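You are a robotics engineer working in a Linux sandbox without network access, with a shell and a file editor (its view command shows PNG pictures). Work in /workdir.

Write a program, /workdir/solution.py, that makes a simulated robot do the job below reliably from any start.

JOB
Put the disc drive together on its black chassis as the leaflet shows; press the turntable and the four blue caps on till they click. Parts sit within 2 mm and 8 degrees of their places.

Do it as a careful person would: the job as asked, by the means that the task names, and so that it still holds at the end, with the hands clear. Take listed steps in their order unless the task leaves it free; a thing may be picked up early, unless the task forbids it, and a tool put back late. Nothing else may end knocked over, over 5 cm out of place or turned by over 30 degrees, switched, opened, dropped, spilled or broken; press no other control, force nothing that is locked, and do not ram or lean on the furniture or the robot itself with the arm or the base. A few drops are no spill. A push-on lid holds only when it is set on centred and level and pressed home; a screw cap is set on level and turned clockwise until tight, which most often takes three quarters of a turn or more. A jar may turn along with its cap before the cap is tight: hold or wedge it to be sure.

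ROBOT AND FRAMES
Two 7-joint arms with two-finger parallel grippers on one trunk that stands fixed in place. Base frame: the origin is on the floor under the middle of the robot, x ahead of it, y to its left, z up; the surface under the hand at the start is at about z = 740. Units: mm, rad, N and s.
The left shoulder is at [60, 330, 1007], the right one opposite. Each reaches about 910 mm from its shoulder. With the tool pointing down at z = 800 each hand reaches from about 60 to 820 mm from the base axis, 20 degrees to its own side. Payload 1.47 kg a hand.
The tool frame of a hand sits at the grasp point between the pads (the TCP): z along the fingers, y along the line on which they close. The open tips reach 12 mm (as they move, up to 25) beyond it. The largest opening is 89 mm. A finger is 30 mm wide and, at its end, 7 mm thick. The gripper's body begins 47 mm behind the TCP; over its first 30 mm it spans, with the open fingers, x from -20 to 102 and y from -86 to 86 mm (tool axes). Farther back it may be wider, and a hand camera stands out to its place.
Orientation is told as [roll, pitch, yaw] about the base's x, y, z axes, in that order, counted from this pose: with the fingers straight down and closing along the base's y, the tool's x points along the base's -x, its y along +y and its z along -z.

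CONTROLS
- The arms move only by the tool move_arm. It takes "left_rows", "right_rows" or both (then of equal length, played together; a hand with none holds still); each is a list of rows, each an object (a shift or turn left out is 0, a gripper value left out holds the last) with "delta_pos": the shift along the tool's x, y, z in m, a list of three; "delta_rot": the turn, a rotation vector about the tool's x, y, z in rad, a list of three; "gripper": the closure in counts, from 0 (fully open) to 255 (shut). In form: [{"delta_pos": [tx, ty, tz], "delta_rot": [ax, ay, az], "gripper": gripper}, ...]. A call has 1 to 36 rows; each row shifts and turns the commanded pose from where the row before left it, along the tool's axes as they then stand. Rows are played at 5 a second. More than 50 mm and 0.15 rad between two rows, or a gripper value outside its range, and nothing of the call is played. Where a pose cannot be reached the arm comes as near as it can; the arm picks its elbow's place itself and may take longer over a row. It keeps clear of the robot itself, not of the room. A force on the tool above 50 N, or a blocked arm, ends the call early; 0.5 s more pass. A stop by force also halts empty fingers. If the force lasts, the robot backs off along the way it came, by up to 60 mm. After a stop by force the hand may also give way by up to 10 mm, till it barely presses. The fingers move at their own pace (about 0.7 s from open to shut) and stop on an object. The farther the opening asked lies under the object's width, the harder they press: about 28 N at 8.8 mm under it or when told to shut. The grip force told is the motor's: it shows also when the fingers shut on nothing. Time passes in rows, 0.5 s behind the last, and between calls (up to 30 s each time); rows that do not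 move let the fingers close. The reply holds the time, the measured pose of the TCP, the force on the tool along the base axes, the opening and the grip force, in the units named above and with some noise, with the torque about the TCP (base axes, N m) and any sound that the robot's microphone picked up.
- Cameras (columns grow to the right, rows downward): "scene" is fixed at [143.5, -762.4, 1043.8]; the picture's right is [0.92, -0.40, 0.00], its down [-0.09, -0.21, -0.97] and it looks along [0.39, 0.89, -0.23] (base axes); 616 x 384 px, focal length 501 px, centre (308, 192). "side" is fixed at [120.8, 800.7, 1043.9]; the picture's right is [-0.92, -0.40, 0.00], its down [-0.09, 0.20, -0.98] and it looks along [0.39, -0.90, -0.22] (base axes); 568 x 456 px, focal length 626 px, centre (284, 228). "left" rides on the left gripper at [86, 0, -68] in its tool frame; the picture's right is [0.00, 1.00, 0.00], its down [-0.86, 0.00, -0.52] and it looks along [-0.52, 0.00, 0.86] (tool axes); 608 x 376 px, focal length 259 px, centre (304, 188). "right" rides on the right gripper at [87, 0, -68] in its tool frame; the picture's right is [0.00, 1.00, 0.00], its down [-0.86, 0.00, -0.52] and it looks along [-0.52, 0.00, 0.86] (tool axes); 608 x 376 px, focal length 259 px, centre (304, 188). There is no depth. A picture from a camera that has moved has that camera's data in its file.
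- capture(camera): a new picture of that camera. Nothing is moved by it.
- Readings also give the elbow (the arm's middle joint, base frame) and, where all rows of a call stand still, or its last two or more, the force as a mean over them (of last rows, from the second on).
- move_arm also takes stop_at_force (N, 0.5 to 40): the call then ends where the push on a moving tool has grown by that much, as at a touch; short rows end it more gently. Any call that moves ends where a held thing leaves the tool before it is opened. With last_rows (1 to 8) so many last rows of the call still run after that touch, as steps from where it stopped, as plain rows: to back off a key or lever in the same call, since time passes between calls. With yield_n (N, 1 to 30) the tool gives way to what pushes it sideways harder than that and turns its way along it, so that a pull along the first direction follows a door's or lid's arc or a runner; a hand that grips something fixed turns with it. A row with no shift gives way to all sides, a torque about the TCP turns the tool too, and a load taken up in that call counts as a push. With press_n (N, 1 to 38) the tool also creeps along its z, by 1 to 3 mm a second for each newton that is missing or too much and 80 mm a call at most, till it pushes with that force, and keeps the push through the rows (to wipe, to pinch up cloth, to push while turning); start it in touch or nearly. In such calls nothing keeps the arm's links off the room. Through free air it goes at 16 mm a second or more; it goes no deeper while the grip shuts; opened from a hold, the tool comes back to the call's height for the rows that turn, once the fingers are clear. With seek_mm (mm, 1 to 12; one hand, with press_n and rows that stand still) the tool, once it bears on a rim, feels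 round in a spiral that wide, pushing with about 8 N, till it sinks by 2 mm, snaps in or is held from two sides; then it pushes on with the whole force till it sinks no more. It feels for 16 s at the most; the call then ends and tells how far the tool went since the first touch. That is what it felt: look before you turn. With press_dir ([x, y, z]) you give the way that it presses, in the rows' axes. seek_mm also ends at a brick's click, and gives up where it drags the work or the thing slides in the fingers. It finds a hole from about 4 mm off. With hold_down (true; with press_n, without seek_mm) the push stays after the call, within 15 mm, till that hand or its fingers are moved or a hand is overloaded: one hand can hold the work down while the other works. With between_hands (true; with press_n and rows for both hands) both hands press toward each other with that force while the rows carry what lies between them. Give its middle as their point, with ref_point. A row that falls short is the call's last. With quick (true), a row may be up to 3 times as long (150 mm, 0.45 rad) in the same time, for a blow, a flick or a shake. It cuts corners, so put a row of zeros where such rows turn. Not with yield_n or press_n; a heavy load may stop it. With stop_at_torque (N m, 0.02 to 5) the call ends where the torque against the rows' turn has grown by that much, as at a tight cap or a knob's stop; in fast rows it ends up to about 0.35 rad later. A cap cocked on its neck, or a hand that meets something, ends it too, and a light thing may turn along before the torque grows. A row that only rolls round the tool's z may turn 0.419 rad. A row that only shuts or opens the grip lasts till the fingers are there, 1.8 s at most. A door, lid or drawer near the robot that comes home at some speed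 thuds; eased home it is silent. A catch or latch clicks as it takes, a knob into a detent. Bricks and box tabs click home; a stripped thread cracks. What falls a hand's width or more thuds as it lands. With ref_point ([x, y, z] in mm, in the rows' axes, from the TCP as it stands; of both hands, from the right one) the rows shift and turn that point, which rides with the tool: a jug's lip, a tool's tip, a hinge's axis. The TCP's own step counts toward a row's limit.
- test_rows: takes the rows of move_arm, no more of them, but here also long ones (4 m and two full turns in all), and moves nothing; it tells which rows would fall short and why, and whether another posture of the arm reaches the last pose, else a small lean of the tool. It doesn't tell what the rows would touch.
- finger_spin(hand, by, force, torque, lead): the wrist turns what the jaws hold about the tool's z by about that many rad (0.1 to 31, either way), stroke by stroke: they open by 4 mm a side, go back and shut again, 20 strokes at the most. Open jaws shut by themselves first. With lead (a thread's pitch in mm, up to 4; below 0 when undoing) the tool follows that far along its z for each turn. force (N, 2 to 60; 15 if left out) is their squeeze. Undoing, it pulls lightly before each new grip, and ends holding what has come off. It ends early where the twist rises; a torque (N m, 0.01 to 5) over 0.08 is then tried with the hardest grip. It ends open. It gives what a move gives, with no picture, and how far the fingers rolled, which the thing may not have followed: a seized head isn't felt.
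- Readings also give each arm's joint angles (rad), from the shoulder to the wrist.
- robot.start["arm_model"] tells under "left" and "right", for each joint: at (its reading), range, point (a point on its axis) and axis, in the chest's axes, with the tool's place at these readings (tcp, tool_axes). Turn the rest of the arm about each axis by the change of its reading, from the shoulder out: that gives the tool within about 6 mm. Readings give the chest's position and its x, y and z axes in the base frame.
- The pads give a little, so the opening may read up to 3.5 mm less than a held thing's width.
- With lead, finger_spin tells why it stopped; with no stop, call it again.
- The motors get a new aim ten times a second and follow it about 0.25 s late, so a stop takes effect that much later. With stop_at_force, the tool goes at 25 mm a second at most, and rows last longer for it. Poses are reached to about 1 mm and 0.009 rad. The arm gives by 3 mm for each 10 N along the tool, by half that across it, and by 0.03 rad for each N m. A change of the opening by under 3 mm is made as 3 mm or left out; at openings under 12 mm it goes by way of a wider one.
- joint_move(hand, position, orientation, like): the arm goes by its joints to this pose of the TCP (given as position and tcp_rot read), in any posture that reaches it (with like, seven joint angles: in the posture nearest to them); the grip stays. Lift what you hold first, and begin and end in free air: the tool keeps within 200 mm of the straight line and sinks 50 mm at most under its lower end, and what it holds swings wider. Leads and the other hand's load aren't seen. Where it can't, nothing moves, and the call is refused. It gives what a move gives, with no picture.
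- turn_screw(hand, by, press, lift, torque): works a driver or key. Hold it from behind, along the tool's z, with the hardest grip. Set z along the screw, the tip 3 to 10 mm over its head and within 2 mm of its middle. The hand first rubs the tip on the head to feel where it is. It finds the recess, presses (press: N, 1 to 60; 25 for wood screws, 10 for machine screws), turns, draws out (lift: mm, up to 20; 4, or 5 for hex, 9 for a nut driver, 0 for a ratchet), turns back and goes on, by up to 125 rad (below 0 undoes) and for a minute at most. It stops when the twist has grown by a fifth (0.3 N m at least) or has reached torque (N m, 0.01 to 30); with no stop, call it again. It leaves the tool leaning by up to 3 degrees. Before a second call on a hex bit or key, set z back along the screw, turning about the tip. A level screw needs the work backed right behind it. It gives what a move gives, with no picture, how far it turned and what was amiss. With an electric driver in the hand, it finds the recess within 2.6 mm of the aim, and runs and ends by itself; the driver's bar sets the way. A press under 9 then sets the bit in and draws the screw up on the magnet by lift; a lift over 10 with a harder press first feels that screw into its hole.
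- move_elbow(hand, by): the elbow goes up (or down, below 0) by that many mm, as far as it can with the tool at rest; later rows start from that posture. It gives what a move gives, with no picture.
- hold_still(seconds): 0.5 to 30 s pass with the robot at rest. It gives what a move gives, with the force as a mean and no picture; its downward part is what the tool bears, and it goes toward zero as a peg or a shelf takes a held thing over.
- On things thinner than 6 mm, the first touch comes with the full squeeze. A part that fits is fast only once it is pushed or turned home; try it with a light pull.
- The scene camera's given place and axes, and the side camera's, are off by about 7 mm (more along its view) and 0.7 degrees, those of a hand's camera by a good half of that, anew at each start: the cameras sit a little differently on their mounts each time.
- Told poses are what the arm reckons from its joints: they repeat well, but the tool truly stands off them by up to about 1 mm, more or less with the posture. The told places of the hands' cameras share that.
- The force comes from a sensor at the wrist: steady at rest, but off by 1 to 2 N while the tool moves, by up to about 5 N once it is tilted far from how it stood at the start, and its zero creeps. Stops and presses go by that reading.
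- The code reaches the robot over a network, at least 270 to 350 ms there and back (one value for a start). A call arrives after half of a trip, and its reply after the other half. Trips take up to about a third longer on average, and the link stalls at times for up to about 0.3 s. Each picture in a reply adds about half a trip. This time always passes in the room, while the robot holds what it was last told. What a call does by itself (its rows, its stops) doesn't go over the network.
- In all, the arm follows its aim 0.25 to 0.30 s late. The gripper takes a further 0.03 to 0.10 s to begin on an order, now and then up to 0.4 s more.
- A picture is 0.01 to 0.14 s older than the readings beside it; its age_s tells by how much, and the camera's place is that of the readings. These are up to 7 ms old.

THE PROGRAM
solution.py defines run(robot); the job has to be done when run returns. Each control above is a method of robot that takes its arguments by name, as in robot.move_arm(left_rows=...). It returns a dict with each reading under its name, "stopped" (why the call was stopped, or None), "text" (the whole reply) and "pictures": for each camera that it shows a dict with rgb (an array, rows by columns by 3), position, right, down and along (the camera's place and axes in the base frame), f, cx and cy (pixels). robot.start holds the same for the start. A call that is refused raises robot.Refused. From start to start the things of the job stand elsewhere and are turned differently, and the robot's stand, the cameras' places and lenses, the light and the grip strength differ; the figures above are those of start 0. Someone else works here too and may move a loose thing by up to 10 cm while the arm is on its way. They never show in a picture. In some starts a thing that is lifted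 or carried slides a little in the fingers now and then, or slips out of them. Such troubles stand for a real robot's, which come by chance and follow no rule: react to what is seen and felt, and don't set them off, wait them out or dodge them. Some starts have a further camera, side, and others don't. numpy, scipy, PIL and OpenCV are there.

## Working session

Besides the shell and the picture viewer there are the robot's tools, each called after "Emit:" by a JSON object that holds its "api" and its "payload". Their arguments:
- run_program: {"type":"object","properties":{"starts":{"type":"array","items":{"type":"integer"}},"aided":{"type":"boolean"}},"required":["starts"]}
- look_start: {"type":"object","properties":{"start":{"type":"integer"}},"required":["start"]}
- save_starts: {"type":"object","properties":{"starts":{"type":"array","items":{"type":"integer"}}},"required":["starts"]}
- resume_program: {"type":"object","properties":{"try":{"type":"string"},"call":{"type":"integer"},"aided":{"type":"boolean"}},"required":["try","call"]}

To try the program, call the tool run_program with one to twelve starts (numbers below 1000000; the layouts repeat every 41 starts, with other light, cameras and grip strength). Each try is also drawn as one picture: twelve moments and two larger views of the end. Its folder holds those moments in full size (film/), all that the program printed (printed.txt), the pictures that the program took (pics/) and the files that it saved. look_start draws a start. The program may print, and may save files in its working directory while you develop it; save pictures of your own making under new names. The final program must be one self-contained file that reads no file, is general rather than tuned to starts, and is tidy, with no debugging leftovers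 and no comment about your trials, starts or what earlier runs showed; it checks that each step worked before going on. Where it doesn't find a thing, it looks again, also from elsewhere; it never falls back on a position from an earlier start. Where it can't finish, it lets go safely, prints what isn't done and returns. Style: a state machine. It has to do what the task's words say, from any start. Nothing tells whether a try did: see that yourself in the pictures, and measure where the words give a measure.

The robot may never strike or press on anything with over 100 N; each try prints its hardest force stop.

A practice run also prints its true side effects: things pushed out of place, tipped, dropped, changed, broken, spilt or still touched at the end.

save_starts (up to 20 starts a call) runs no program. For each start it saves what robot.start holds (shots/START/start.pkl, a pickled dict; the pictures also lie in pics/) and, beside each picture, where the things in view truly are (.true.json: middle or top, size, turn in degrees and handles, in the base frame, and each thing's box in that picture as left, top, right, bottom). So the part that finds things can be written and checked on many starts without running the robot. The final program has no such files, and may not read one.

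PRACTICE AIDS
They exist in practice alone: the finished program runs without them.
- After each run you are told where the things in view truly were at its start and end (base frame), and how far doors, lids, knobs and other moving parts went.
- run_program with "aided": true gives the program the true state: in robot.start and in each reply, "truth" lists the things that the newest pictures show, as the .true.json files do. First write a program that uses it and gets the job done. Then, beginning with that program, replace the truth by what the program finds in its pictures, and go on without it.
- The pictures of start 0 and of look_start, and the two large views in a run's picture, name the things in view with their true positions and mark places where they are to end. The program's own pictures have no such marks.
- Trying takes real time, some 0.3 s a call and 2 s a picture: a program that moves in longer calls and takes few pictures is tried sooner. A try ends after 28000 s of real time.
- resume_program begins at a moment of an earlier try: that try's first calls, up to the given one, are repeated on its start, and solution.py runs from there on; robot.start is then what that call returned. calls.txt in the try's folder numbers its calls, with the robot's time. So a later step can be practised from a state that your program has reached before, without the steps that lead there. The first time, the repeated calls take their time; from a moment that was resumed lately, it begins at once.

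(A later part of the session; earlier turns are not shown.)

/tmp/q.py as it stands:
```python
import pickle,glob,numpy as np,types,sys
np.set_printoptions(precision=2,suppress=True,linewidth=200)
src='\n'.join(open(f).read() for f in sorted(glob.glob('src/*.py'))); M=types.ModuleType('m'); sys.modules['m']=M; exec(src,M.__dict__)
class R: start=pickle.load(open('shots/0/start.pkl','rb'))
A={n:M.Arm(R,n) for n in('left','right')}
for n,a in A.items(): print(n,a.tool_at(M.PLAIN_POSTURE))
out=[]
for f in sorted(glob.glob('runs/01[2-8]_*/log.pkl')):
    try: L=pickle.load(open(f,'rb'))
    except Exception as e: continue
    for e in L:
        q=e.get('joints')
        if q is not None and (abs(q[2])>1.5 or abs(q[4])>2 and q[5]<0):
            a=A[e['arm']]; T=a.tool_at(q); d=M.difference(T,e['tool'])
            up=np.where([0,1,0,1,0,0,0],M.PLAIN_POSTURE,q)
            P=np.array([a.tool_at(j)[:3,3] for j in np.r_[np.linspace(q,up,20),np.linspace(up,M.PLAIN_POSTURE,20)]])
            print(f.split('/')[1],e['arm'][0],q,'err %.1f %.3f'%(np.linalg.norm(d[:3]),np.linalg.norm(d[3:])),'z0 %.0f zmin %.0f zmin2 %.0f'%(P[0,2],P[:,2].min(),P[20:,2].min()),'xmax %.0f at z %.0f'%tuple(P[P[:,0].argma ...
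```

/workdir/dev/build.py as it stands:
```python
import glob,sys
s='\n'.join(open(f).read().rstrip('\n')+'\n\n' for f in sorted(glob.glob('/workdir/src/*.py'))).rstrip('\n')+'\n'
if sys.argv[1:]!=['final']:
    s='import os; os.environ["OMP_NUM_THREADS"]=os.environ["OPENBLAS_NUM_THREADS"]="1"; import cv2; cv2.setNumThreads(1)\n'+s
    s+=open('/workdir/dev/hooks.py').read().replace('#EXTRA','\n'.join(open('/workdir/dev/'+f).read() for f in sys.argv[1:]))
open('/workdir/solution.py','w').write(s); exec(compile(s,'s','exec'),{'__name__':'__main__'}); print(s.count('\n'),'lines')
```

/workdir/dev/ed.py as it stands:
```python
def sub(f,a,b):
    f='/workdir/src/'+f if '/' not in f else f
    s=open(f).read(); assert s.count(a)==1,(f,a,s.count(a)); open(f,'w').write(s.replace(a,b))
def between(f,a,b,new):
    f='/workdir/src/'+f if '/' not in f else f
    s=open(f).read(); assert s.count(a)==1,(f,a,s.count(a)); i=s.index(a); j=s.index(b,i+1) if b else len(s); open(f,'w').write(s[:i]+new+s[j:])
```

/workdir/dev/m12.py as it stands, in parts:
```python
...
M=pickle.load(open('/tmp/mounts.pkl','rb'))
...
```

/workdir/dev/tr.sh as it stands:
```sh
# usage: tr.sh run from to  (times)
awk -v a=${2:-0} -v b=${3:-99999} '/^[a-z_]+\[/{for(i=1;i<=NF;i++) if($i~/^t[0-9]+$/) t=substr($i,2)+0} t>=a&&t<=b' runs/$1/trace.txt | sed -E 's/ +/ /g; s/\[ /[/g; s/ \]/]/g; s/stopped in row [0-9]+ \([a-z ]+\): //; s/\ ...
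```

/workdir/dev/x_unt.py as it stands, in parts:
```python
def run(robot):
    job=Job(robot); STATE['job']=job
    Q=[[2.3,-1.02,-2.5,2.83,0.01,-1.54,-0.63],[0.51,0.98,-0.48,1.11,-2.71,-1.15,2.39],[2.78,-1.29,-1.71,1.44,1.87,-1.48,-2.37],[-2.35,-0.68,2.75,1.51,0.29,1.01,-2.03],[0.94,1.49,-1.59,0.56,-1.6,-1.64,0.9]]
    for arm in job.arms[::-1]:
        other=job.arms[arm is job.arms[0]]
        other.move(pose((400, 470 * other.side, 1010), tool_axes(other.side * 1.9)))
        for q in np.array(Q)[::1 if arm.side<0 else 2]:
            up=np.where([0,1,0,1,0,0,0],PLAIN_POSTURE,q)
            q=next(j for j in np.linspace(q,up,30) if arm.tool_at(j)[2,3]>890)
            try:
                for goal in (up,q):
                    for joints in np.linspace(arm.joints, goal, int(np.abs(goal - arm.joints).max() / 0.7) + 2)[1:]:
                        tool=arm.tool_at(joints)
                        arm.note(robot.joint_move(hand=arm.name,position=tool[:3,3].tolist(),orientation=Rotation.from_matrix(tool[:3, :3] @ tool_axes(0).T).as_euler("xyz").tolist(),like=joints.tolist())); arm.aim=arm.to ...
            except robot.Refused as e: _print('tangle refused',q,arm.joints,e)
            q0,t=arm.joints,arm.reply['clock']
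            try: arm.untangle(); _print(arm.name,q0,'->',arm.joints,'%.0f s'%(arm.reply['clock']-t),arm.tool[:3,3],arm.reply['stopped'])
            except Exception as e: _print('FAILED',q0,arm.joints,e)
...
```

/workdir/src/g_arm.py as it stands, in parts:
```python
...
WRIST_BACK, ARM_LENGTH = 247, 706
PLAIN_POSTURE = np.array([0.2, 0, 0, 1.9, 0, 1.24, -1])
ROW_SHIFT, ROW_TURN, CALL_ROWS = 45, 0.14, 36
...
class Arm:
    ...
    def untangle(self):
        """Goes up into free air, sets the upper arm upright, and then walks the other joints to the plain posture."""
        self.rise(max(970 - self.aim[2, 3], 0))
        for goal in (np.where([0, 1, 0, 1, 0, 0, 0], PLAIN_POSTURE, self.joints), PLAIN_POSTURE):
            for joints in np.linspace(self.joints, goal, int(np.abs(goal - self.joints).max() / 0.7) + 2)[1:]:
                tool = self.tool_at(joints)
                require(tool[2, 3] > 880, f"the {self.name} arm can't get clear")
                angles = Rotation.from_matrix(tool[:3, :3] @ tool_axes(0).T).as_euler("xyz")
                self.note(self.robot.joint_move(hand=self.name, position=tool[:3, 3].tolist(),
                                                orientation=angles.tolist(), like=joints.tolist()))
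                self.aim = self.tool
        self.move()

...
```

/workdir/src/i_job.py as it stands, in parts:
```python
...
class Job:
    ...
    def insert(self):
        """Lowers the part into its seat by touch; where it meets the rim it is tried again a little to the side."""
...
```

```bash
cd /workdir; cat > /tmp/e.py <<'E'
import sys; sys.path.insert(0,'dev')
from ed import *
sub('g_arm.py','PLAIN_POSTURE = np.array([0.2, 0, 0, 1.9, 0, 1.24, -1])','PLAIN_POSTURE = np.array([0.2, -0.4, 0, 2.25, 0, 1.29, -1])')
sub('g_arm.py','''        for goal in (np.where([0, 1, 0, 1, 0, 0, 0], PLAIN_POSTURE, self.joints), PLAIN_POSTURE):
''','''        upright = self.joints.copy()
        upright[[1, 3]] = 0, 1.8
        for goal in (upright, PLAIN_POSTURE):
''')
sub('/workdir/dev/x_unt.py','up=np.where([0,1,0,1,0,0,0],PLAIN_POSTURE,q)','up=q.copy(); up[[1,3]]=0,1.8')
sub('/tmp/q.py','up=np.where([0,1,0,1,0,0,0],M.PLAIN_POSTURE,q)','up=q.copy(); up[[1,3]]=0,1.8')
E
python /tmp/e.py; python dev/build.py x_unt.py; python /tmp/q.py > /tmp/q.out; head -8 /tmp/q.out; grep -o 'zmin2 [0-9]*' /tmp/q.out | sort | uniq -c | head -4; grep -o 'z0 [0-9]* zmin [0-9]*' /tmp/q.out | awk '$2!=$4'
```

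```text
1834 lines
left [[   0.36   -0.93    0.    414.12]
 [  -0.93   -0.36   -0.    258.05]
 [   0.     -0.     -1.   1030.95]
 [   0.      0.      0.      1.  ]]
right [[   0.36    0.93    0.    414.06]
 [   0.93   -0.36    0.   -258.25]
 [   0.      0.     -1.   1030.94]
 [   0.      0.      0.      1.  ]]
      3 zmin2 1000
      1 zmin2 1002
      3 zmin2 1003
      4 zmin2 1004
```

Emit:
{"api": "run_program", "payload": {"starts": [262], "aided": true}}

```text
start 262: the program ran to its end; ended at 221 s after 122 calls; force stops 0; side effects: none; picture: runs/020_start262/film.png
truly, at the start (base frame, mm): rubber damper middle [489.0, 77.0, 754.0], turned -106.0 degrees; rubber damper middle [552.0, -139.0, 754.0], turned 135.0 degrees; rubber damper middle [622.0, -188.0, 754.0], turned -94.0 degrees; rubber damper middle [579.0, 278.0, 754.0], turned 88.0 degrees; steel deck middle [703.0, 266.0, 761.0], turned -53.0 degrees; spindle motor middle [674.0, -208.0, 760.0], turned 100.0 degrees; feed motor middle [767.0, -105.0, 757.0], turned 6.0 degrees; small gear middle [597.0, 99.0, 754.0], turned 99.0 degrees; large gear middle [530.0, -77.0, 754.0], turned -40.0 degrees; laser sled middle [578.0, -406.0, 753.0], turned 125.0 degrees; retaining cap middle [496.0, 31.0, 754.0], turned 116.0 degrees; retaining cap middle [487.0, 110.0, 754.0], turned -116.0 degrees; retaining cap middle [601.0, -247.0, 754.0], turned -174.0 degrees; retaining cap middle [469.0, -380.0, 747.0], turned -103.0 degrees; turntable middle [632.0, -310.0, 754.0], turned -8.0 degrees; green antistatic board middle [641.0, -50.0, 747.0], turned -90.0 degrees
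truly, at the end (base frame, mm): rubber damper middle [489.0, 77.0, 754.0], turned -106.0 degrees; rubber damper middle [552.0, -139.0, 754.0], turned 135.0 degrees; rubber damper middle [622.0, -188.0, 754.0], turned -94.0 degrees; rubber damper middle [579.0, 278.0, 754.0], turned 88.0 degrees; steel deck middle [703.0, 266.0, 761.0], turned -53.0 degrees; spindle motor middle [674.0, -208.0, 760.0], turned 100.0 degrees; feed motor middle [767.0, -105.0, 757.0], turned 6.0 degrees; small gear middle [597.0, 99.0, 754.0], turned 99.0 degrees; large gear middle [530.0, -77.0, 754.0], turned -40.0 degrees; laser sled middle [578.0, -406.0, 753.0], turned 125.0 degrees; retaining cap middle [496.0, 31.0, 754.0], turned 116.0 degrees; retaining cap middle [487.0, 110.0, 754.0], turned -116.0 degrees; retaining cap middle [601.0, -247.0, 754.0], turned -174.0 degrees; retaining cap middle [469.0, -380.0, 747.0], turned -103.0 degrees; turntable middle [632.0, -310.0, 754.0], turned -8.0 degrees; yellow duster middle [685.0, -615.0, 762.0], its own corners [[738.0, -559.0, 741.0], [783.0, -644.0, 743.0], [653.0, -582.0, 792.0], [633.0, -539.0, 741.0]], 20% lying open
right [ 2.2 -0.8 -2.4  2.6  0.  -1.5 -0.7] -> [ 0.2 -0.4 -0.   2.3 -0.   1.3 -1. ] 16 s [ 413.3 -258.4 1030.6] None
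right [ 0.5  0.7 -0.5  1.3 -2.7 -1.2  2.4] -> [ 0.2 -0.4 -0.   2.3 -0.   1.3 -1. ] 14 s [ 413.7 -258.6 1031.2] None
right [ 2.8 -1.1 -1.8  1.5  1.9 -1.4 -2.4] -> [ 0.2 -0.4 -0.   2.2 -0.   1.3 -1. ] 16 s [ 414.4 -257.8 1030.3] None
right [-2.3 -0.6  2.7  1.6  0.4  1.  -2.1] -> [ 0.2 -0.4  0.   2.2 -0.   1.3 -1. ] 13 s [ 414.8 -257.3 1030.2] None
right [ 0.9  1.3 -1.5  0.7 -1.6 -1.6  0.9] -> [ 0.2 -0.4 -0.   2.3 -0.   1.3 -1. ] 15 s [ 413.8 -258.1 1030.5] None
left [ 2.2 -0.8 -2.4  2.6 -0.  -1.5 -0.7] -> [ 0.2 -0.4 -0.   2.2 -0.   1.3 -1. ] 15 s [ 414.4  258.2 1030.8] None
left [ 2.8 -1.1 -1.8  1.5  1.9 -1.4 -2.4] -> [ 0.2 -0.4 -0.   2.2  0.   1.3 -1. ] 15 s [ 414.5  258.3 1031.2] None
left [ 0.9  1.3 -1.5  0.7 -1.6 -1.6  0.9] -> [ 0.2 -0.4 -0.   2.2  0.   1.3 -1. ] 15 s [ 414.6  258.2 1031.3] None
untangled|untangled|untangled|untangled|untangled|untangled|untangled|untangled real 134 cpu 1
```

```bash
cd /workdir; W=190 bash dev/tr.sh 018_start282 270 640 | head -120
```

```text
examine[damper] t270 #48
 rec damper True [803.3 118.9 746.2] tilt 0 e0.67 p0.78 TRUE damper d[0.7 0.1 -0.2] tilt 0
 plan left SEAT cost 4.6 w15 lean -30 world lean -30 at [-13 0 28.7]
pick[damper] t280 #51
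 pre 1.01 [0.1 0.1 -0]
 load damper -0.2
insert[damper] t293 #53
 mv l t296 at [693.3 -26.8 817.6] miss [57.4 78.6 -0.6] F [-0.3 -0.6 -0.4] w 6.7 the held thing left the tool; the commanded pose i 
!! Trying again: the held thing left the tool; the commanded pose is now the measured one.
recover[damper] t296 #53
survey[damper] t301 #53
 elbow r [-0.6 0 0.6 2.2 0.4 0.8 -1.5] -> [-0.6 0 0.6 2.2 0.4 0.8 -1.5] tool [0 -0.1 0]
 large 0.45 board [-1.1 1.1 -0]
 stock 13 + 3 chassis [681 -49.5 749]
 odd ['spindle motor', 'turntable', 'large gear'] [407.2 409.8 760.3] TRUE deck d[258.8 -185.8 3.7] tilt 5
 cpu 25
examine[damper] t352 #65
 elbow r [-0.4 0.3 0.8 2 0.1 0.8 -1.2] -> [-0.4 0.3 0.8 2 0.1 0.8 -1.2] tool [0 -0.1 0]
 rec damper True [707.6 38.8 754] tilt 0 e0.67 p0.74 TRUE damper d[0.4 0.2 -0] tilt 180
 plan right SEAT cost 3.2 w15 lean -20 world lean -20 at [-14.1 0 29.1]
pick[damper] t386 #68
 pre 0.92 [0.1 -0.6 0]
!! Trying again: the fingers missed the damper.
recover[damper] t396 #69
survey[damper] t401 #69
 elbow r [-0.8 0.1 0.6 2.3 0.3 0.7 -1.4] -> [-0.8 0.1 0.6 2.3 0.3 0.7 -1.4] tool [0.1 0 0.1]
 elbow r [-0.6 0.1 0.7 2.3 0.3 0.6 -1] -> [-0.6 0.1 0.7 2.3 0.3 0.6 -1] tool [-0.1 0 0]
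 elbow r [-0.4 0.3 0.8 2.1 0 0.6 -0.8] -> [-0 0.2 0.4 2.1 0.2 0.6 -1] tool [0.6 -0.1 0.7]
 large 0.43 board [-0.8 0.5 0.2]
 stock 13 + 3 chassis [681.1 -49.7 748.5]
 odd ['spindle motor', 'turntable', 'large gear'] [437.6 358.7 750.3] TRUE deck d[228.4 -134.7 13.7] tilt 5
 cpu 19
examine[damper] t450 #81
 rec damper True [749.1 91.7 754] tilt 0 e0.69 p0.83 TRUE damper d[0.9 -0.7 -0] tilt 180
 plan left SEAT cost 2.5 w15 lean -20 world lean -20 at [-14.1 0 29.1]
pick[damper] t476 #84
 pre 0.93 [-0.3 0.2 0]
 load damper -0.6
insert[damper] t490 #86
 like 0.90
 down left [0.3 0 -0.3] 
examine[damper] t504 #87
 confirmed damper [0.5 -0.6 -0.1] e0.65 p0.69 TRUE damper d[0.8 -0.1 -0.2] tilt 180
examine[deck] t514 #90
 rec deck True [665.1 223.8 763.8] tilt 4 e0.66 p0.93 TRUE deck d[0.9 0.2 0.2] tilt 5
 plan left SEAT cost 2.0 w40 lean -20 world lean -24 at [-45.4 0 15.8]
pick[deck] t524 #93
 pre 0.94 [1.2 0.8 -0.1]
 mv l t546 at [649.9 192.7 815.7] miss [-0.1 0.3 -0.7] F [0.8 -0.3 0.5] w 30.7 the held thing left the tool; the commanded pose i 
 load deck -0.2
!! Trying again: the deck did not come up.
recover[deck] t546 #95
survey[deck] t551 #95
 large 0.42 board [-0.8 1 0.1]
 stock 11 + 4 chassis [681.1 -49.5 748.8]
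 odd ['spindle motor', 'turntable', 'large gear'] [734 -399.9 750.7] TRUE turntable d[3 -3.1 2.3] tilt 34
 cpu 22
examine[deck] t597 #107
 rec deck True [665.3 221.5 764.1] tilt 4 e0.66 p0.90 TRUE deck d[-0.3 -0.5 -0.1] tilt 5
 plan left SEAT cost 2.0 w40 lean -20 world lean -24 at [-45.4 0 15.8]
pick[deck] t631 #110
 pre 0.92 [-0.3 0.4 -0]
 load deck 1.9
```

```bash
cd /workdir; cat src/b_shapes* src/c_models*
```

```text
# ---------------------------------------------------------------- shapes

SPACING = 1.6
SKIN = 0.12


def along_line(start, end):
    """Evenly spread points on a line, and its direction at each."""
    start, end = np.array(start, float), np.array(end, float)
    count = int(np.clip(np.linalg.norm(end - start) / SPACING, 1, 40))
    share = (np.arange(count)[:, None] + 0.5) / count
    return start + share * (end - start), np.tile(unit(end - start), (count, 1))


def joined(pieces):
    return tuple(np.concatenate(column) for column in zip(*pieces))


def lattice(*values):
    return np.stack(np.meshgrid(*values, indexing="ij"), -1).reshape(-1, len(values)).astype(float)


def slab(start, ray, low, high):
    """Where rays enter and leave the space between two bounds, as shares of their length."""
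    ray = np.where(np.abs(ray) < 1e-9, 1e-9, ray)
    a, b = (low - start) / ray, (high - start) / ray
    return np.minimum(a, b), np.maximum(a, b)


class Marks:
    """Edges without a solid behind them: holes, grooves and printed lines."""

    def __init__(self, *curves):
        self.lines = joined(curves)
        self.low, self.high = self.lines[0].min(0), self.lines[0].max(0)

    def edges(self, eye):
        return self.lines


def circle(radius, height, at=(0, 0)):
    angles = np.linspace(0, 2 * np.pi, int(np.clip(radius * 6, 12, 48)), endpoint=False)
    outward = np.stack([np.cos(angles), np.sin(angles), 0 * angles], 1)
    return (*at, height) + radius * outward, np.cross(Z, outward)


class Cylinder:
    def __init__(self, radius, bottom, top, paint=(), at=(0, 0)):
        self.radius, self.paint, self.at = radius, paint, np.array([*at, 0.0])
        self.low, self.high = self.at + (-radius, -radius, bottom), self.at + (radius, radius, top)
        self.rims = [circle(radius, bottom, at), circle(radius, top, at)]

    def edges(self, eye):
        offset = (eye - self.at)[:2]
        if np.linalg.norm(offset) < 1.3 * self.radius:
            return joined(self.rims)
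        spread = np.arccos(self.radius / np.linalg.norm(offset))
        feet = [self.at + self.radius * heading(bearing(offset) + side * spread) for side in (-1, 1)]
        return joined(self.rims + [along_line(foot + Z * self.low[2], foot + Z * self.high[2]) for foot in feet])

    def entry(self, eye, points):
        """The share of the way from the eye to each point at which the solid begins (inf: missed)."""
        start, ray = eye - self.at, points - eye
        first, last = slab(start[2], ray[:, 2], self.low[2] + SKIN, self.high[2] - SKIN)
        a = np.maximum((ray[:, :2] ** 2).sum(1), 1e-9)
        b = ray[:, :2] @ start[:2]
        square = b * b - a * (start[:2] @ start[:2] - (self.radius - SKIN) ** 2)
        root = np.sqrt(np.maximum(square, 0))
        first, last = np.maximum(first, (-b - root) / a), np.minimum(last, (-b + root) / a)
        return np.where((square > 0) & (first < last) & (last > 0), first, np.inf)


class Box:
    def __init__(self, length, width, bottom, top, paint=(), at=(0, 0)):
        self.low = np.array([at[0] - length / 2, at[1] - width / 2, bottom], float)
        self.high = np.array([at[0] + length / 2, at[1] + width / 2, top], float)
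        self.paint = paint
        corners = lattice(*zip(self.low, self.high))
        self.lines = joined([along_line(corners[i], corners[i | bit])
                             for bit in (1, 2, 4) for i in range(8) if not i & bit])

    def edges(self, eye):
        return self.lines

    def entry(self, eye, points):
        first, last = slab(eye, points - eye, self.low + SKIN, self.high - SKIN)
        first, last = first.max(1), last.min(1)
        return np.where((first < last) & (last > 0), first, np.inf)


class Placed:
    """A shape as one piece of a larger one."""

    def __init__(self, shape, frame):
        self.shape, self.frame, self.into = shape, frame, inverse(frame)
        self.low, self.high = apply(frame, shape.hull).min(0), apply(frame, shape.hull).max(0)

    def edges(self, eye):
        points, directions = self.shape.edges(apply(self.into, eye))
        return apply(self.frame, points), directions @ self.frame[:3, :3].T

    def entry(self, eye, points):
        return self.shape.entries(apply(self.into, eye), apply(self.into, points)).min(0)


class Shape:
    """A thing built of upright cylinders, boxes and marks, in its own frame."""

    def __init__(self, *pieces):
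        self.pieces = pieces
        self.solids = [piece for piece in pieces if not isinstance(piece, Marks)]
        self.low = np.min([piece.low for piece in pieces], 0)
        self.high = np.max([piece.high for piece in pieces], 0)
        self.middle = (self.low + self.high) / 2
        self.hull = joined([piece.edges(Z * 1e3) for piece in pieces])[0]

    def entries(self, eye, points):
        return np.array([solid.entry(eye, points) for solid in self.solids]).reshape(len(self.solids), len(points))

    def hides(self, eye, points):
        first, last = slab(eye, points - eye, self.low, self.high)
        hidden = first.max(1) < last.min(1)
        if hidden.any():
            hidden[hidden] = (self.entries(eye, points[hidden]) < 1).any(0)
        return hidden

    def edges(self, eye):
        """The points of the edges and outlines that the eye sees, and their directions."""
        points, directions = joined([piece.edges(eye) for piece in self.pieces])
        seen = ~self.hides(eye, points)
        return points[seen], directions[seen]

# ---------------------------------------------------------------- the gripper and the kit

GREEN, WOOD, ORANGE, GOLD, BLUE, RED, LIGHT, DARK = range(8)
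GREY = (LIGHT, DARK)
TABLE = 740.0
WIDEST, RELEASE = 88.8, 5.0


def tip_reach(opening):
    """How far the fingertips stand beyond the TCP."""
    return np.sqrt(55 ** 2 - (opening / 2 - 9.4) ** 2) - 30


def gripper_outline(opening):
    """Boxes that cover the fingers and their links in the hand camera's picture."""
    tip, half = tip_reach(opening), opening / 2
    boxes = ((31, -0.1, 8.3, 0, 60), (26, 3, 10, 14, 60), (38, 3, 24, 37, 80))
    return Shape(*[Box(length, thickness, tip - far, tip - near, at=(0, side * (half + inner + thickness / 2)))
                   for side in (-1, 1) for length, inner, thickness, near, far in boxes])


def gripper_points(width):
    """Points on the gripper, from gripping this width to letting it go; those farther up have room to spare."""
    tip, half = tip_reach(width), width / 2
    across = half + np.array([0.5, 4, 7, 7 + RELEASE / 2])
    points = np.vstack([lattice(np.linspace(-15, 15, 11), across, [tip]),
                        lattice((-15, 15), across[::3], tip - np.arange(4, 37, 4)),
                        lattice((-12, 0, 12), [half + 15], [tip - 16]),
                        lattice((-20, 0, 20), [half + 24], [tip - 36]),
                        lattice((-22, 22), (0, 30, half + 50), [-42]),
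                        lattice((-42, 42), (0, 30, 60), (-62, -100)),
                        lattice((68, 90, 110), (0, 22), (-44, -70, -95)),
                        lattice([-66], (0, 28), (-102, -135, -168)),
                        lattice((-52, 0, 52), (0, 52), (-190, -240, -290))])
    return np.vstack([points, points * (1, -1, 1)])


FINGER_LINES = (((15, 47.5, 10.2), (15, 51.3, 10.2)), ((15, 52.2, 10), (15, 52.2, -2)),
                ((12, 45, 10.9), (-12, 45, 10.9)), ((-15, 44.8, 6), (-15, 44.8, -23)))
OPEN_FINGERS = Shape(Marks(*[along_line(*np.multiply(ends, (1, side, 1))) for side in (-1, 1) for ends in FINGER_LINES]))

POSTS = [(55, 41), (-55, 41), (-55, -41), (55, -41)]
BIG_RING, SMALL_RING, SLED_BED = (-33, 4), (-27.5, -30.8), (22, 4)
SMALL_PIN, LARGE_PIN = (-10.45, -33.15), (12.05, -29.15)

BOARD = Shape(Box(700, 310, -8, 0), *[Box(10, 70, -1, 7, at=(x, 50)) for x in (-176, -254)],
              Cylinder(5.5, -1, 2, at=(338, 143)))
LEAFLET = Shape(Box(460, 320, -3, 3, at=(0, 160)))
LEAFLET_SLOPE = np.radians(61)
CHASSIS = Shape(Box(156, 126, 0, 4, GREY),
                *[Box(156, 3, 0, 11, GREY, (0, y)) for y in (-61.5, 61.5)],
                *[Box(3, 126, 0, 11, GREY, (x, 0)) for x in (-76.5, 76.5)],
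                *[Cylinder(2, 3, 26, at=at) for at in POSTS])
DECK = Shape(Box(128, 98, 1.2, 1.5, GREY), Box(40, 4, 1, 17, at=(0, 45)),
             Cylinder(14.1, 1, 7.5, at=BIG_RING), Cylinder(9.9, 1, 7.4, at=SMALL_RING),
             *[Cylinder(radius, 1, top, at=at) for at in (SMALL_PIN, LARGE_PIN) for radius, top in ((4, 9), (1.4, 19))],
             *[Box(4, 7, 1, 11, (DARK,), (x, y)) for x in (-5, 49) for y in (-8, 16)],
             *[Box(52, 2.4, 7.8, 9.6, at=(22, y)) for y in (-8, 16)],
             Marks(circle(12.7, 7.5, BIG_RING), circle(8.7, 7.4, SMALL_RING), *[circle(2.5, 1.5, at) for at in POSTS]))
DAMPER = Shape(Cylinder(7.5, 0, 3.5, (ORANGE,)), Cylinder(6, 3, 9, (ORANGE,)), Cylinder(7.5, 8.5, 12.3, (ORANGE,)),
               Marks(circle(2.1, 0), circle(2.1, 12.3)))
SPINDLE_MOTOR = Shape(Cylinder(11.8, 0, 15.2, (*GREY, GREEN, WOOD)), Cylinder(4, 14, 16.5, (GOLD, WOOD)), Cylinder(1.4, 15, 24.5))
FEED_MOTOR = Shape(Cylinder(7.9, 0, 7.6, (GOLD, ORANGE)), Cylinder(7.4, 7, 18.8, (GOLD, ORANGE)))
SLED = Shape(Box(26, 36, 4.7, 16.8, (GOLD,)), *[Box(26, 4, 0, 5, (GOLD,), (0, y)) for y in (-16, 16)],
             Cylinder(5, 16, 17.5, (BLUE, *GREY)))
SMALL_GEAR = Shape(Cylinder(8.4, 0, 5.6, (RED,)), Cylinder(6, 5.6, 13.5, (RED,)), Marks(circle(1.6, 0), circle(1.6, 13.5)))
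LARGE_GEAR = Shape(Cylinder(12, 0, 5.8, (LIGHT,)), Cylinder(6, 5.8, 13.6, (LIGHT,)), Marks(circle(1.6, 0), circle(1.6, 13.6)))
TURNTABLE = Shape(Cylinder(14.7, 0, 5.8, GREY), Cylinder(7.3, 5.8, 11.8, (DARK,)), Marks(circle(10.4, 5.8), circle(1.6, 0)))
CAP = Shape(Cylinder(7, 0, 13, (BLUE,)), Marks(circle(2.3, 0), circle(7, 10.5)))


@dataclass(eq=False)
class Kind:
    """A kind of part. A hold is (yaw of the fingers, width, lowest and highest height to grip, length to grip)."""
    name: str
    shape: Shape
    tints: tuple
    holds: tuple
    sides: int = 0
    handle: tuple = (0, 0)
    reversible: bool = False


DAMPERS = Kind("damper", DAMPER, (ORANGE, RED), ((0, 15, 0, 12, 0),), reversible=True)
DECKS = Kind("deck", DECK, GREY, ((0, 4, 1.5, 17, 40), (np.pi / 2, 40, 1.5, 17, 4)), sides=1, handle=(0, 45))
SPINDLE_MOTORS = Kind("spindle motor", SPINDLE_MOTOR, GREY, ((0, 24, 0, 15, 0),))
FEED_MOTORS = Kind("feed motor", FEED_MOTOR, (GOLD, ORANGE), ((0, 16, 0, 19, 0),))
SLEDS = Kind("sled", SLED, (GOLD,), ((np.pi / 2, 26, 0, 16, 36), (0, 36, 0, 16, 26)), sides=2)
SMALL_GEARS = Kind("small gear", SMALL_GEAR, (RED,), ((0, 12, 5.5, 13.5, 0), (0, 17.5, 0, 5.5, 0)))
LARGE_GEARS = Kind("large gear", LARGE_GEAR, GREY, ((0, 12, 5.5, 13.5, 0), (0, 24.5, 0, 5.5, 0)))
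TURNTABLES = Kind("turntable", TURNTABLE, GREY, ((0, 15, 5.8, 11.7, 0), (0, 30, 0, 5.8, 0)))
CAPS = Kind("cap", CAP, (BLUE,), ((0, 14, 0, 13, 0),))
SMALL_KINDS = (DAMPERS, SPINDLE_MOTORS, FEED_MOTORS, SLEDS, SMALL_GEARS, LARGE_GEARS, TURNTABLES, CAPS)


@dataclass(eq=False)
class Seat:
    """Where a part belongs: its place on a base, and how far above that it first meets what guides it."""
    kind: Kind
    base: Shape
    place: tuple
    mouth: float
    clicks: bool = False


SEATS = [*[Seat(DAMPERS, CHASSIS, (*at, 4), 23) for at in POSTS],
         Seat(DECKS, CHASSIS, (0, 0, 16), 11),
         Seat(SPINDLE_MOTORS, DECK, (*BIG_RING, 1.5), 6),
         Seat(FEED_MOTORS, DECK, (*SMALL_RING, 1.5), 6),
         Seat(SLEDS, DECK, (*SLED_BED, 3.2), 7),
         Seat(SMALL_GEARS, DECK, (*SMALL_PIN, 8.2), 11.5),
         Seat(LARGE_GEARS, DECK, (*LARGE_PIN, 8.2), 11.5),
         Seat(TURNTABLES, SPINDLE_MOTOR, (0, 0, 16.5), 8.5, clicks=True),
         *[Seat(CAPS, CHASSIS, (*at, 17.5), 9.5, clicks=True) for at in POSTS]]
```

```bash
cd /workdir; cat src/d_vision*
```

```text
# ---------------------------------------------------------------- pictures and edge fitting

CAMERA_AXES = np.array([[0, 1, 0], [-0.856, 0, -0.517], [-0.517, 0, 0.856]]).T
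MOUNT = pose((86.5, 0, -68), Rotation.from_matrix(CAMERA_AXES).as_matrix())
BOARD_COLOUR = np.array([89.0, 128.0, 96.0])
FAINT = 10.0


def chroma(rgb):
    logs = np.log(np.asarray(rgb, np.float32) + 6)
    return logs[..., 0] - logs[..., 1], logs[..., 2] - logs[..., 1]


def board_colour(picture):
    """How the green board looks to this camera."""
    rgb = np.asarray(picture["rgb"], np.float32)
    red, blue = chroma(rgb)
    green = (red < -0.2) & (blue < -0.05) & (rgb[..., 1] > 35)
    return np.median(rgb[green], 0) if green.mean() > 0.01 else BOARD_COLOUR


def tints_of(rgb):
    """The colour class of each pixel of a picture that is balanced on the board."""
    red, blue = chroma(rgb)
    return np.select([(blue > 0.2) & (red < -0.05), (red > 0.4) & (red + blue > 0.15), (blue < -0.55) & (red > 0.33),
                      blue < -0.55, (red < -0.17) & (blue < -0.1), (red > 0.04) & (blue < -0.17), rgb[..., 1] > 88],
                     [BLUE, RED, ORANGE, GOLD, GREEN, WOOD, LIGHT], DARK).astype(np.uint8)


def camera_axes(picture):
    return Rotation.from_matrix(np.array([picture["right"], picture["down"], picture["along"]]).T).as_matrix()


class View:
    """A picture with the pose of its camera: a mount on the tool, or without an opening, in the room."""

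    def __init__(self, picture, balance, tool, mount=np.eye(4), opening=None):
        self.tool, self.mount, self.opening = tool, mount, opening
        self.fingers = [] if opening is None else [(gripper_outline(opening), tool)]
        self.focal = picture["f"]
        self.middle = np.array([picture["cx"], picture["cy"]]) - 0.5
        self.rgb = cv2.GaussianBlur(np.asarray(picture["rgb"], np.float32), (0, 0), 0.6)
        self.rgb *= np.float32(BOARD_COLOUR / balance)
        self.size = np.array(self.rgb.shape[1::-1])
        self.tints = tints_of(self.rgb)
        across, down = (cv2.Sobel(self.rgb, cv2.CV_32F, *d, scale=1 / 8) for d in ((1, 0), (0, 1)))
        self.tensor = [(a * b).sum(2) for a, b in ((across, across), (across, down), (down, down))]

    @property
    def camera(self):
        return self.tool @ self.mount

    @property
    def eye(self):
        return self.camera[:3, 3]

    def project(self, points):
        local = apply(inverse(self.camera), points)
        return self.focal * local[..., :2] / np.maximum(local[..., 2:], 1.0) + self.middle

    def rays(self, pixels):
        flat = (np.asarray(pixels, float) - self.middle) / self.focal
        return np.concatenate([flat, np.ones_like(flat[..., :1])], -1) @ self.camera[:3, :3].T

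    def frames(self, points, border=3):
        pixels = self.project(points)
        return ((pixels > border) & (pixels < self.size - 1 - border)).all(-1)

    def shows(self, points, blockers=()):
        """Which points lie in the picture with neither the fingers nor a blocker in front of them."""
        seen = self.frames(points)
        for shape, frame in (*self.fingers, *blockers):
            into = inverse(frame)
            seen[seen] = ~shape.hides(apply(into, self.eye), apply(into, points[seen]))
        return seen

    def colours_at(self, pixels):
        pixels = np.float32(pixels)
        return cv2.remap(self.rgb, pixels[..., 0], pixels[..., 1], cv2.INTER_CUBIC, borderMode=cv2.BORDER_REPLICATE)

    def tints_at(self, points):
        columns, rows = np.clip(np.rint(self.project(points)), 0, self.size - 1).astype(int).T
        return self.tints[rows, columns]


def showing(views, point, count=4):
    """The views that show the point best."""
    return sorted((view for view in views if view.shows(point[None])[0]),
                  key=lambda view: np.linalg.norm(view.eye - point) + 0.3 * np.linalg.norm(view.project(point) - view.middle))[:count]


class Outline:
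    """Where a shape's edges fall in a view, and how they move when the shape does."""

    def __init__(self, view, shape, frame, blockers=(), own=False):
        self.view = view
        points, directions = shape.edges(apply(inverse(frame), view.eye))
        points, directions = apply(frame, points), directions @ frame[:3, :3].T
        tangents = view.project(points + 0.1 * directions) - view.project(points)
        keep = view.frames(points) if own else view.shows(points, blockers)
        keep &= np.linalg.norm(tangents, axis=1) > 0.01
        self.points = points[keep]
        self.pixels = view.project(self.points)
        self.tangents = unit(tangents[keep])
        self.normals = self.tangents[:, ::-1] * [-1, 1]
        self.flow = np.stack([view.project(self.points + 0.01 * axis) - self.pixels for axis in np.eye(3)], 2) * 100
        self.push = np.einsum("ni,nij->nj", self.normals, self.flow)

    def __len__(self):
        return len(self.points)

    def slopes(self, pivot):
        """Pixels across each edge for a shift along, and a turn about, each axis through the pivot."""
        return np.hstack([self.push, np.cross(self.points - pivot, self.push)])

    def support(self, shifts):
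        """For each shift of the shape, the summed evidence (0 to 1 a point) of edges that run its way."""
        if not len(self):
            return np.zeros(len(shifts))
        columns, rows = (np.float32(self.pixels[:, i] + shifts @ self.flow[:, i].T) for i in range(2))
        xx, xy, yy = (cv2.remap(image, columns, rows, cv2.INTER_LINEAR) for image in self.view.tensor)
        a, b = np.float32(self.normals.T)
        across = np.maximum(xx * (a * a) + xy * (2 * a * b) + yy * (b * b), 0)
        strength = np.maximum(np.sqrt(across) - np.sqrt(np.abs(xx + yy - across)), 0)
        return (strength / (strength + FAINT)).sum(1)

    def gaps(self, reach, view=None):
        """The distance in pixels to the best edge within reach across each point, and its weight."""
        if not len(self):
            return np.zeros(0), np.zeros(0)
        view = view or self.view
        steps = np.arange(-reach - 0.75, reach + 0.76, 0.25)
        line = self.pixels[:, None] + steps[:, None] * self.normals[:, None]
        colours = sum(view.colours_at(line + side * self.tangents[:, None]) for side in (-1, 0, 1)) / 3
        slope, steps = np.linalg.norm(colours[:, 4:] - colours[:, :-4], axis=2), steps[3:-3]
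        before, at, after = slope[:, :-2], slope[:, 1:-1], slope[:, 2:]
        strength = (at > before) * (at >= after) * at / (at + 1.5 * FAINT)
        best = np.arange(len(self)), (strength * np.exp(-(steps / reach) ** 2)).argmax(1)
        bend = np.minimum(before[best] - 2 * at[best] + after[best], -1e-6)
        gaps = steps[best[1]] + 0.25 * np.clip(0.5 * (before[best] - after[best]) / bend, -1, 1)
        return gaps, np.where(strength[best] > 0.15, strength[best], 0)

    def likeness(self, view):
        """The share of these edges that a later view of the same camera shows at the same pixels."""
        (gaps, weights), (new_gaps, new_weights) = self.gaps(4), self.gaps(4, view)
        return np.average(np.r_[np.abs(gaps - new_gaps) < 0.8, 1], weights=np.r_[weights * new_weights, 0.1])


def robust_step(slopes, gaps, weights, reach, pull, spread):
    """The step that closes the gaps, outliers aside, and lies within about spread of pull."""
    step = np.zeros(len(spread))
    for _ in range(6):
        weighted = slopes.T * weights / (1 + ((gaps - slopes @ step) / (0.35 * reach)) ** 2)
        step = np.linalg.solve(weighted @ slopes + np.diag(spread ** -2.0), weighted @ gaps + pull / spread ** 2)
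    return step


def slide(shape, frame, views, span, blockers=(), depth=0.0):
    """The frame shifted, by up to span sideways and depth in height, to where its edges fit best."""
    sideways = np.linspace(-span, span, 2 * int(min(span / 0.75, 14)) + 1)
    heights = np.linspace(-depth, depth, 2 * int(min(depth / 1.3, 4)) + 1)
    shifts = lattice(sideways, sideways, heights)
    support = sum(Outline(view, shape, frame, blockers).support(shifts) for view in views)
    return shifted(frame, shifts[np.argmax(support)])


def refine(shape, frame, views, spread, blockers=(), prior=None, axes=np.eye(3), reaches=(2.5, 1.8, 1.3, 1.0)):
    """The frame that fits the edges best. spread is the doubt of the prior along and about the axes.
    Outlines may look a little swollen or shrunk, which says nothing about distance."""
    prior, basis = frame if prior is None else prior, np.kron(np.eye(2), axes)
    spread = np.r_[spread, 0.3 / np.linalg.norm(shape.high - shape.low)]
    for reach in reaches:
        outlines = [Outline(view, shape, frame, blockers) for view in views]
        middle = apply(frame, shape.middle)
        slopes = np.vstack([np.c_[o.slopes(middle) @ basis, (o.push * (o.points - middle)).sum(1)] for o in outlines])
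        gaps, weights = joined([o.gaps(reach) for o in outlines])
        centre = pose(shape.middle)
        pull = difference(prior @ centre, frame @ centre) @ basis
        step = robust_step(slopes, gaps, weights, reach, np.r_[pull, 0], spread)
        frame = nudged(frame @ centre, basis @ step[:6]) @ inverse(centre)
    return frame


def edge_evidence(shape, frame, views, blockers=()):
    """The summed evidence for the points of the shape's visible edges, and their number."""
    outlines = [Outline(view, shape, frame, blockers) for view in views]
    return sum(o.support(np.zeros((1, 3)))[0] for o in outlines), sum(map(len, outlines))


def edge_score(shape, frame, views, blockers=()):
    evidence, count = edge_evidence(shape, frame, views, blockers)
    return evidence / (count + 5)


def paint_score(kind, frame, views, blockers=()):
    """How well the colours in and around the part's outline agree with its paints, -1 to 1."""
    shape, into = kind.shape, inverse(frame)
    worth = np.array([[(tint in solid.paint) * 2 - 1 if solid.paint else 0 for tint in range(8)] for solid in shape.solids])
    agreed, counted = 0, 10
    for view in views:
        outline = view.project(apply(frame, shape.hull))
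        low, high = np.maximum(outline.min(0) - 4, 0), np.minimum(outline.max(0) + 4, view.size - 1)
        step = max((high - low).max() / 24, 1)
        pixels = lattice(np.arange(low[0], high[0], step), np.arange(low[1], high[1], step))
        points = view.eye + unit(view.rays(pixels)) * np.linalg.norm(apply(frame, shape.middle) - view.eye)
        entries = shape.entries(apply(into, view.eye), apply(into, points))
        inside = np.isfinite(entries.min(0))
        points[inside] = view.eye + (points[inside] - view.eye) * entries.min(0)[inside, None]
        tints = view.tints_at(points)
        marks = np.where(inside, worth[entries.argmin(0), tints], -1 * np.isin(tints, kind.tints))
        marks = marks[view.shows(points, blockers)]
        agreed, counted = agreed + marks.sum(), counted + np.abs(marks).sum()
    return agreed / counted
```

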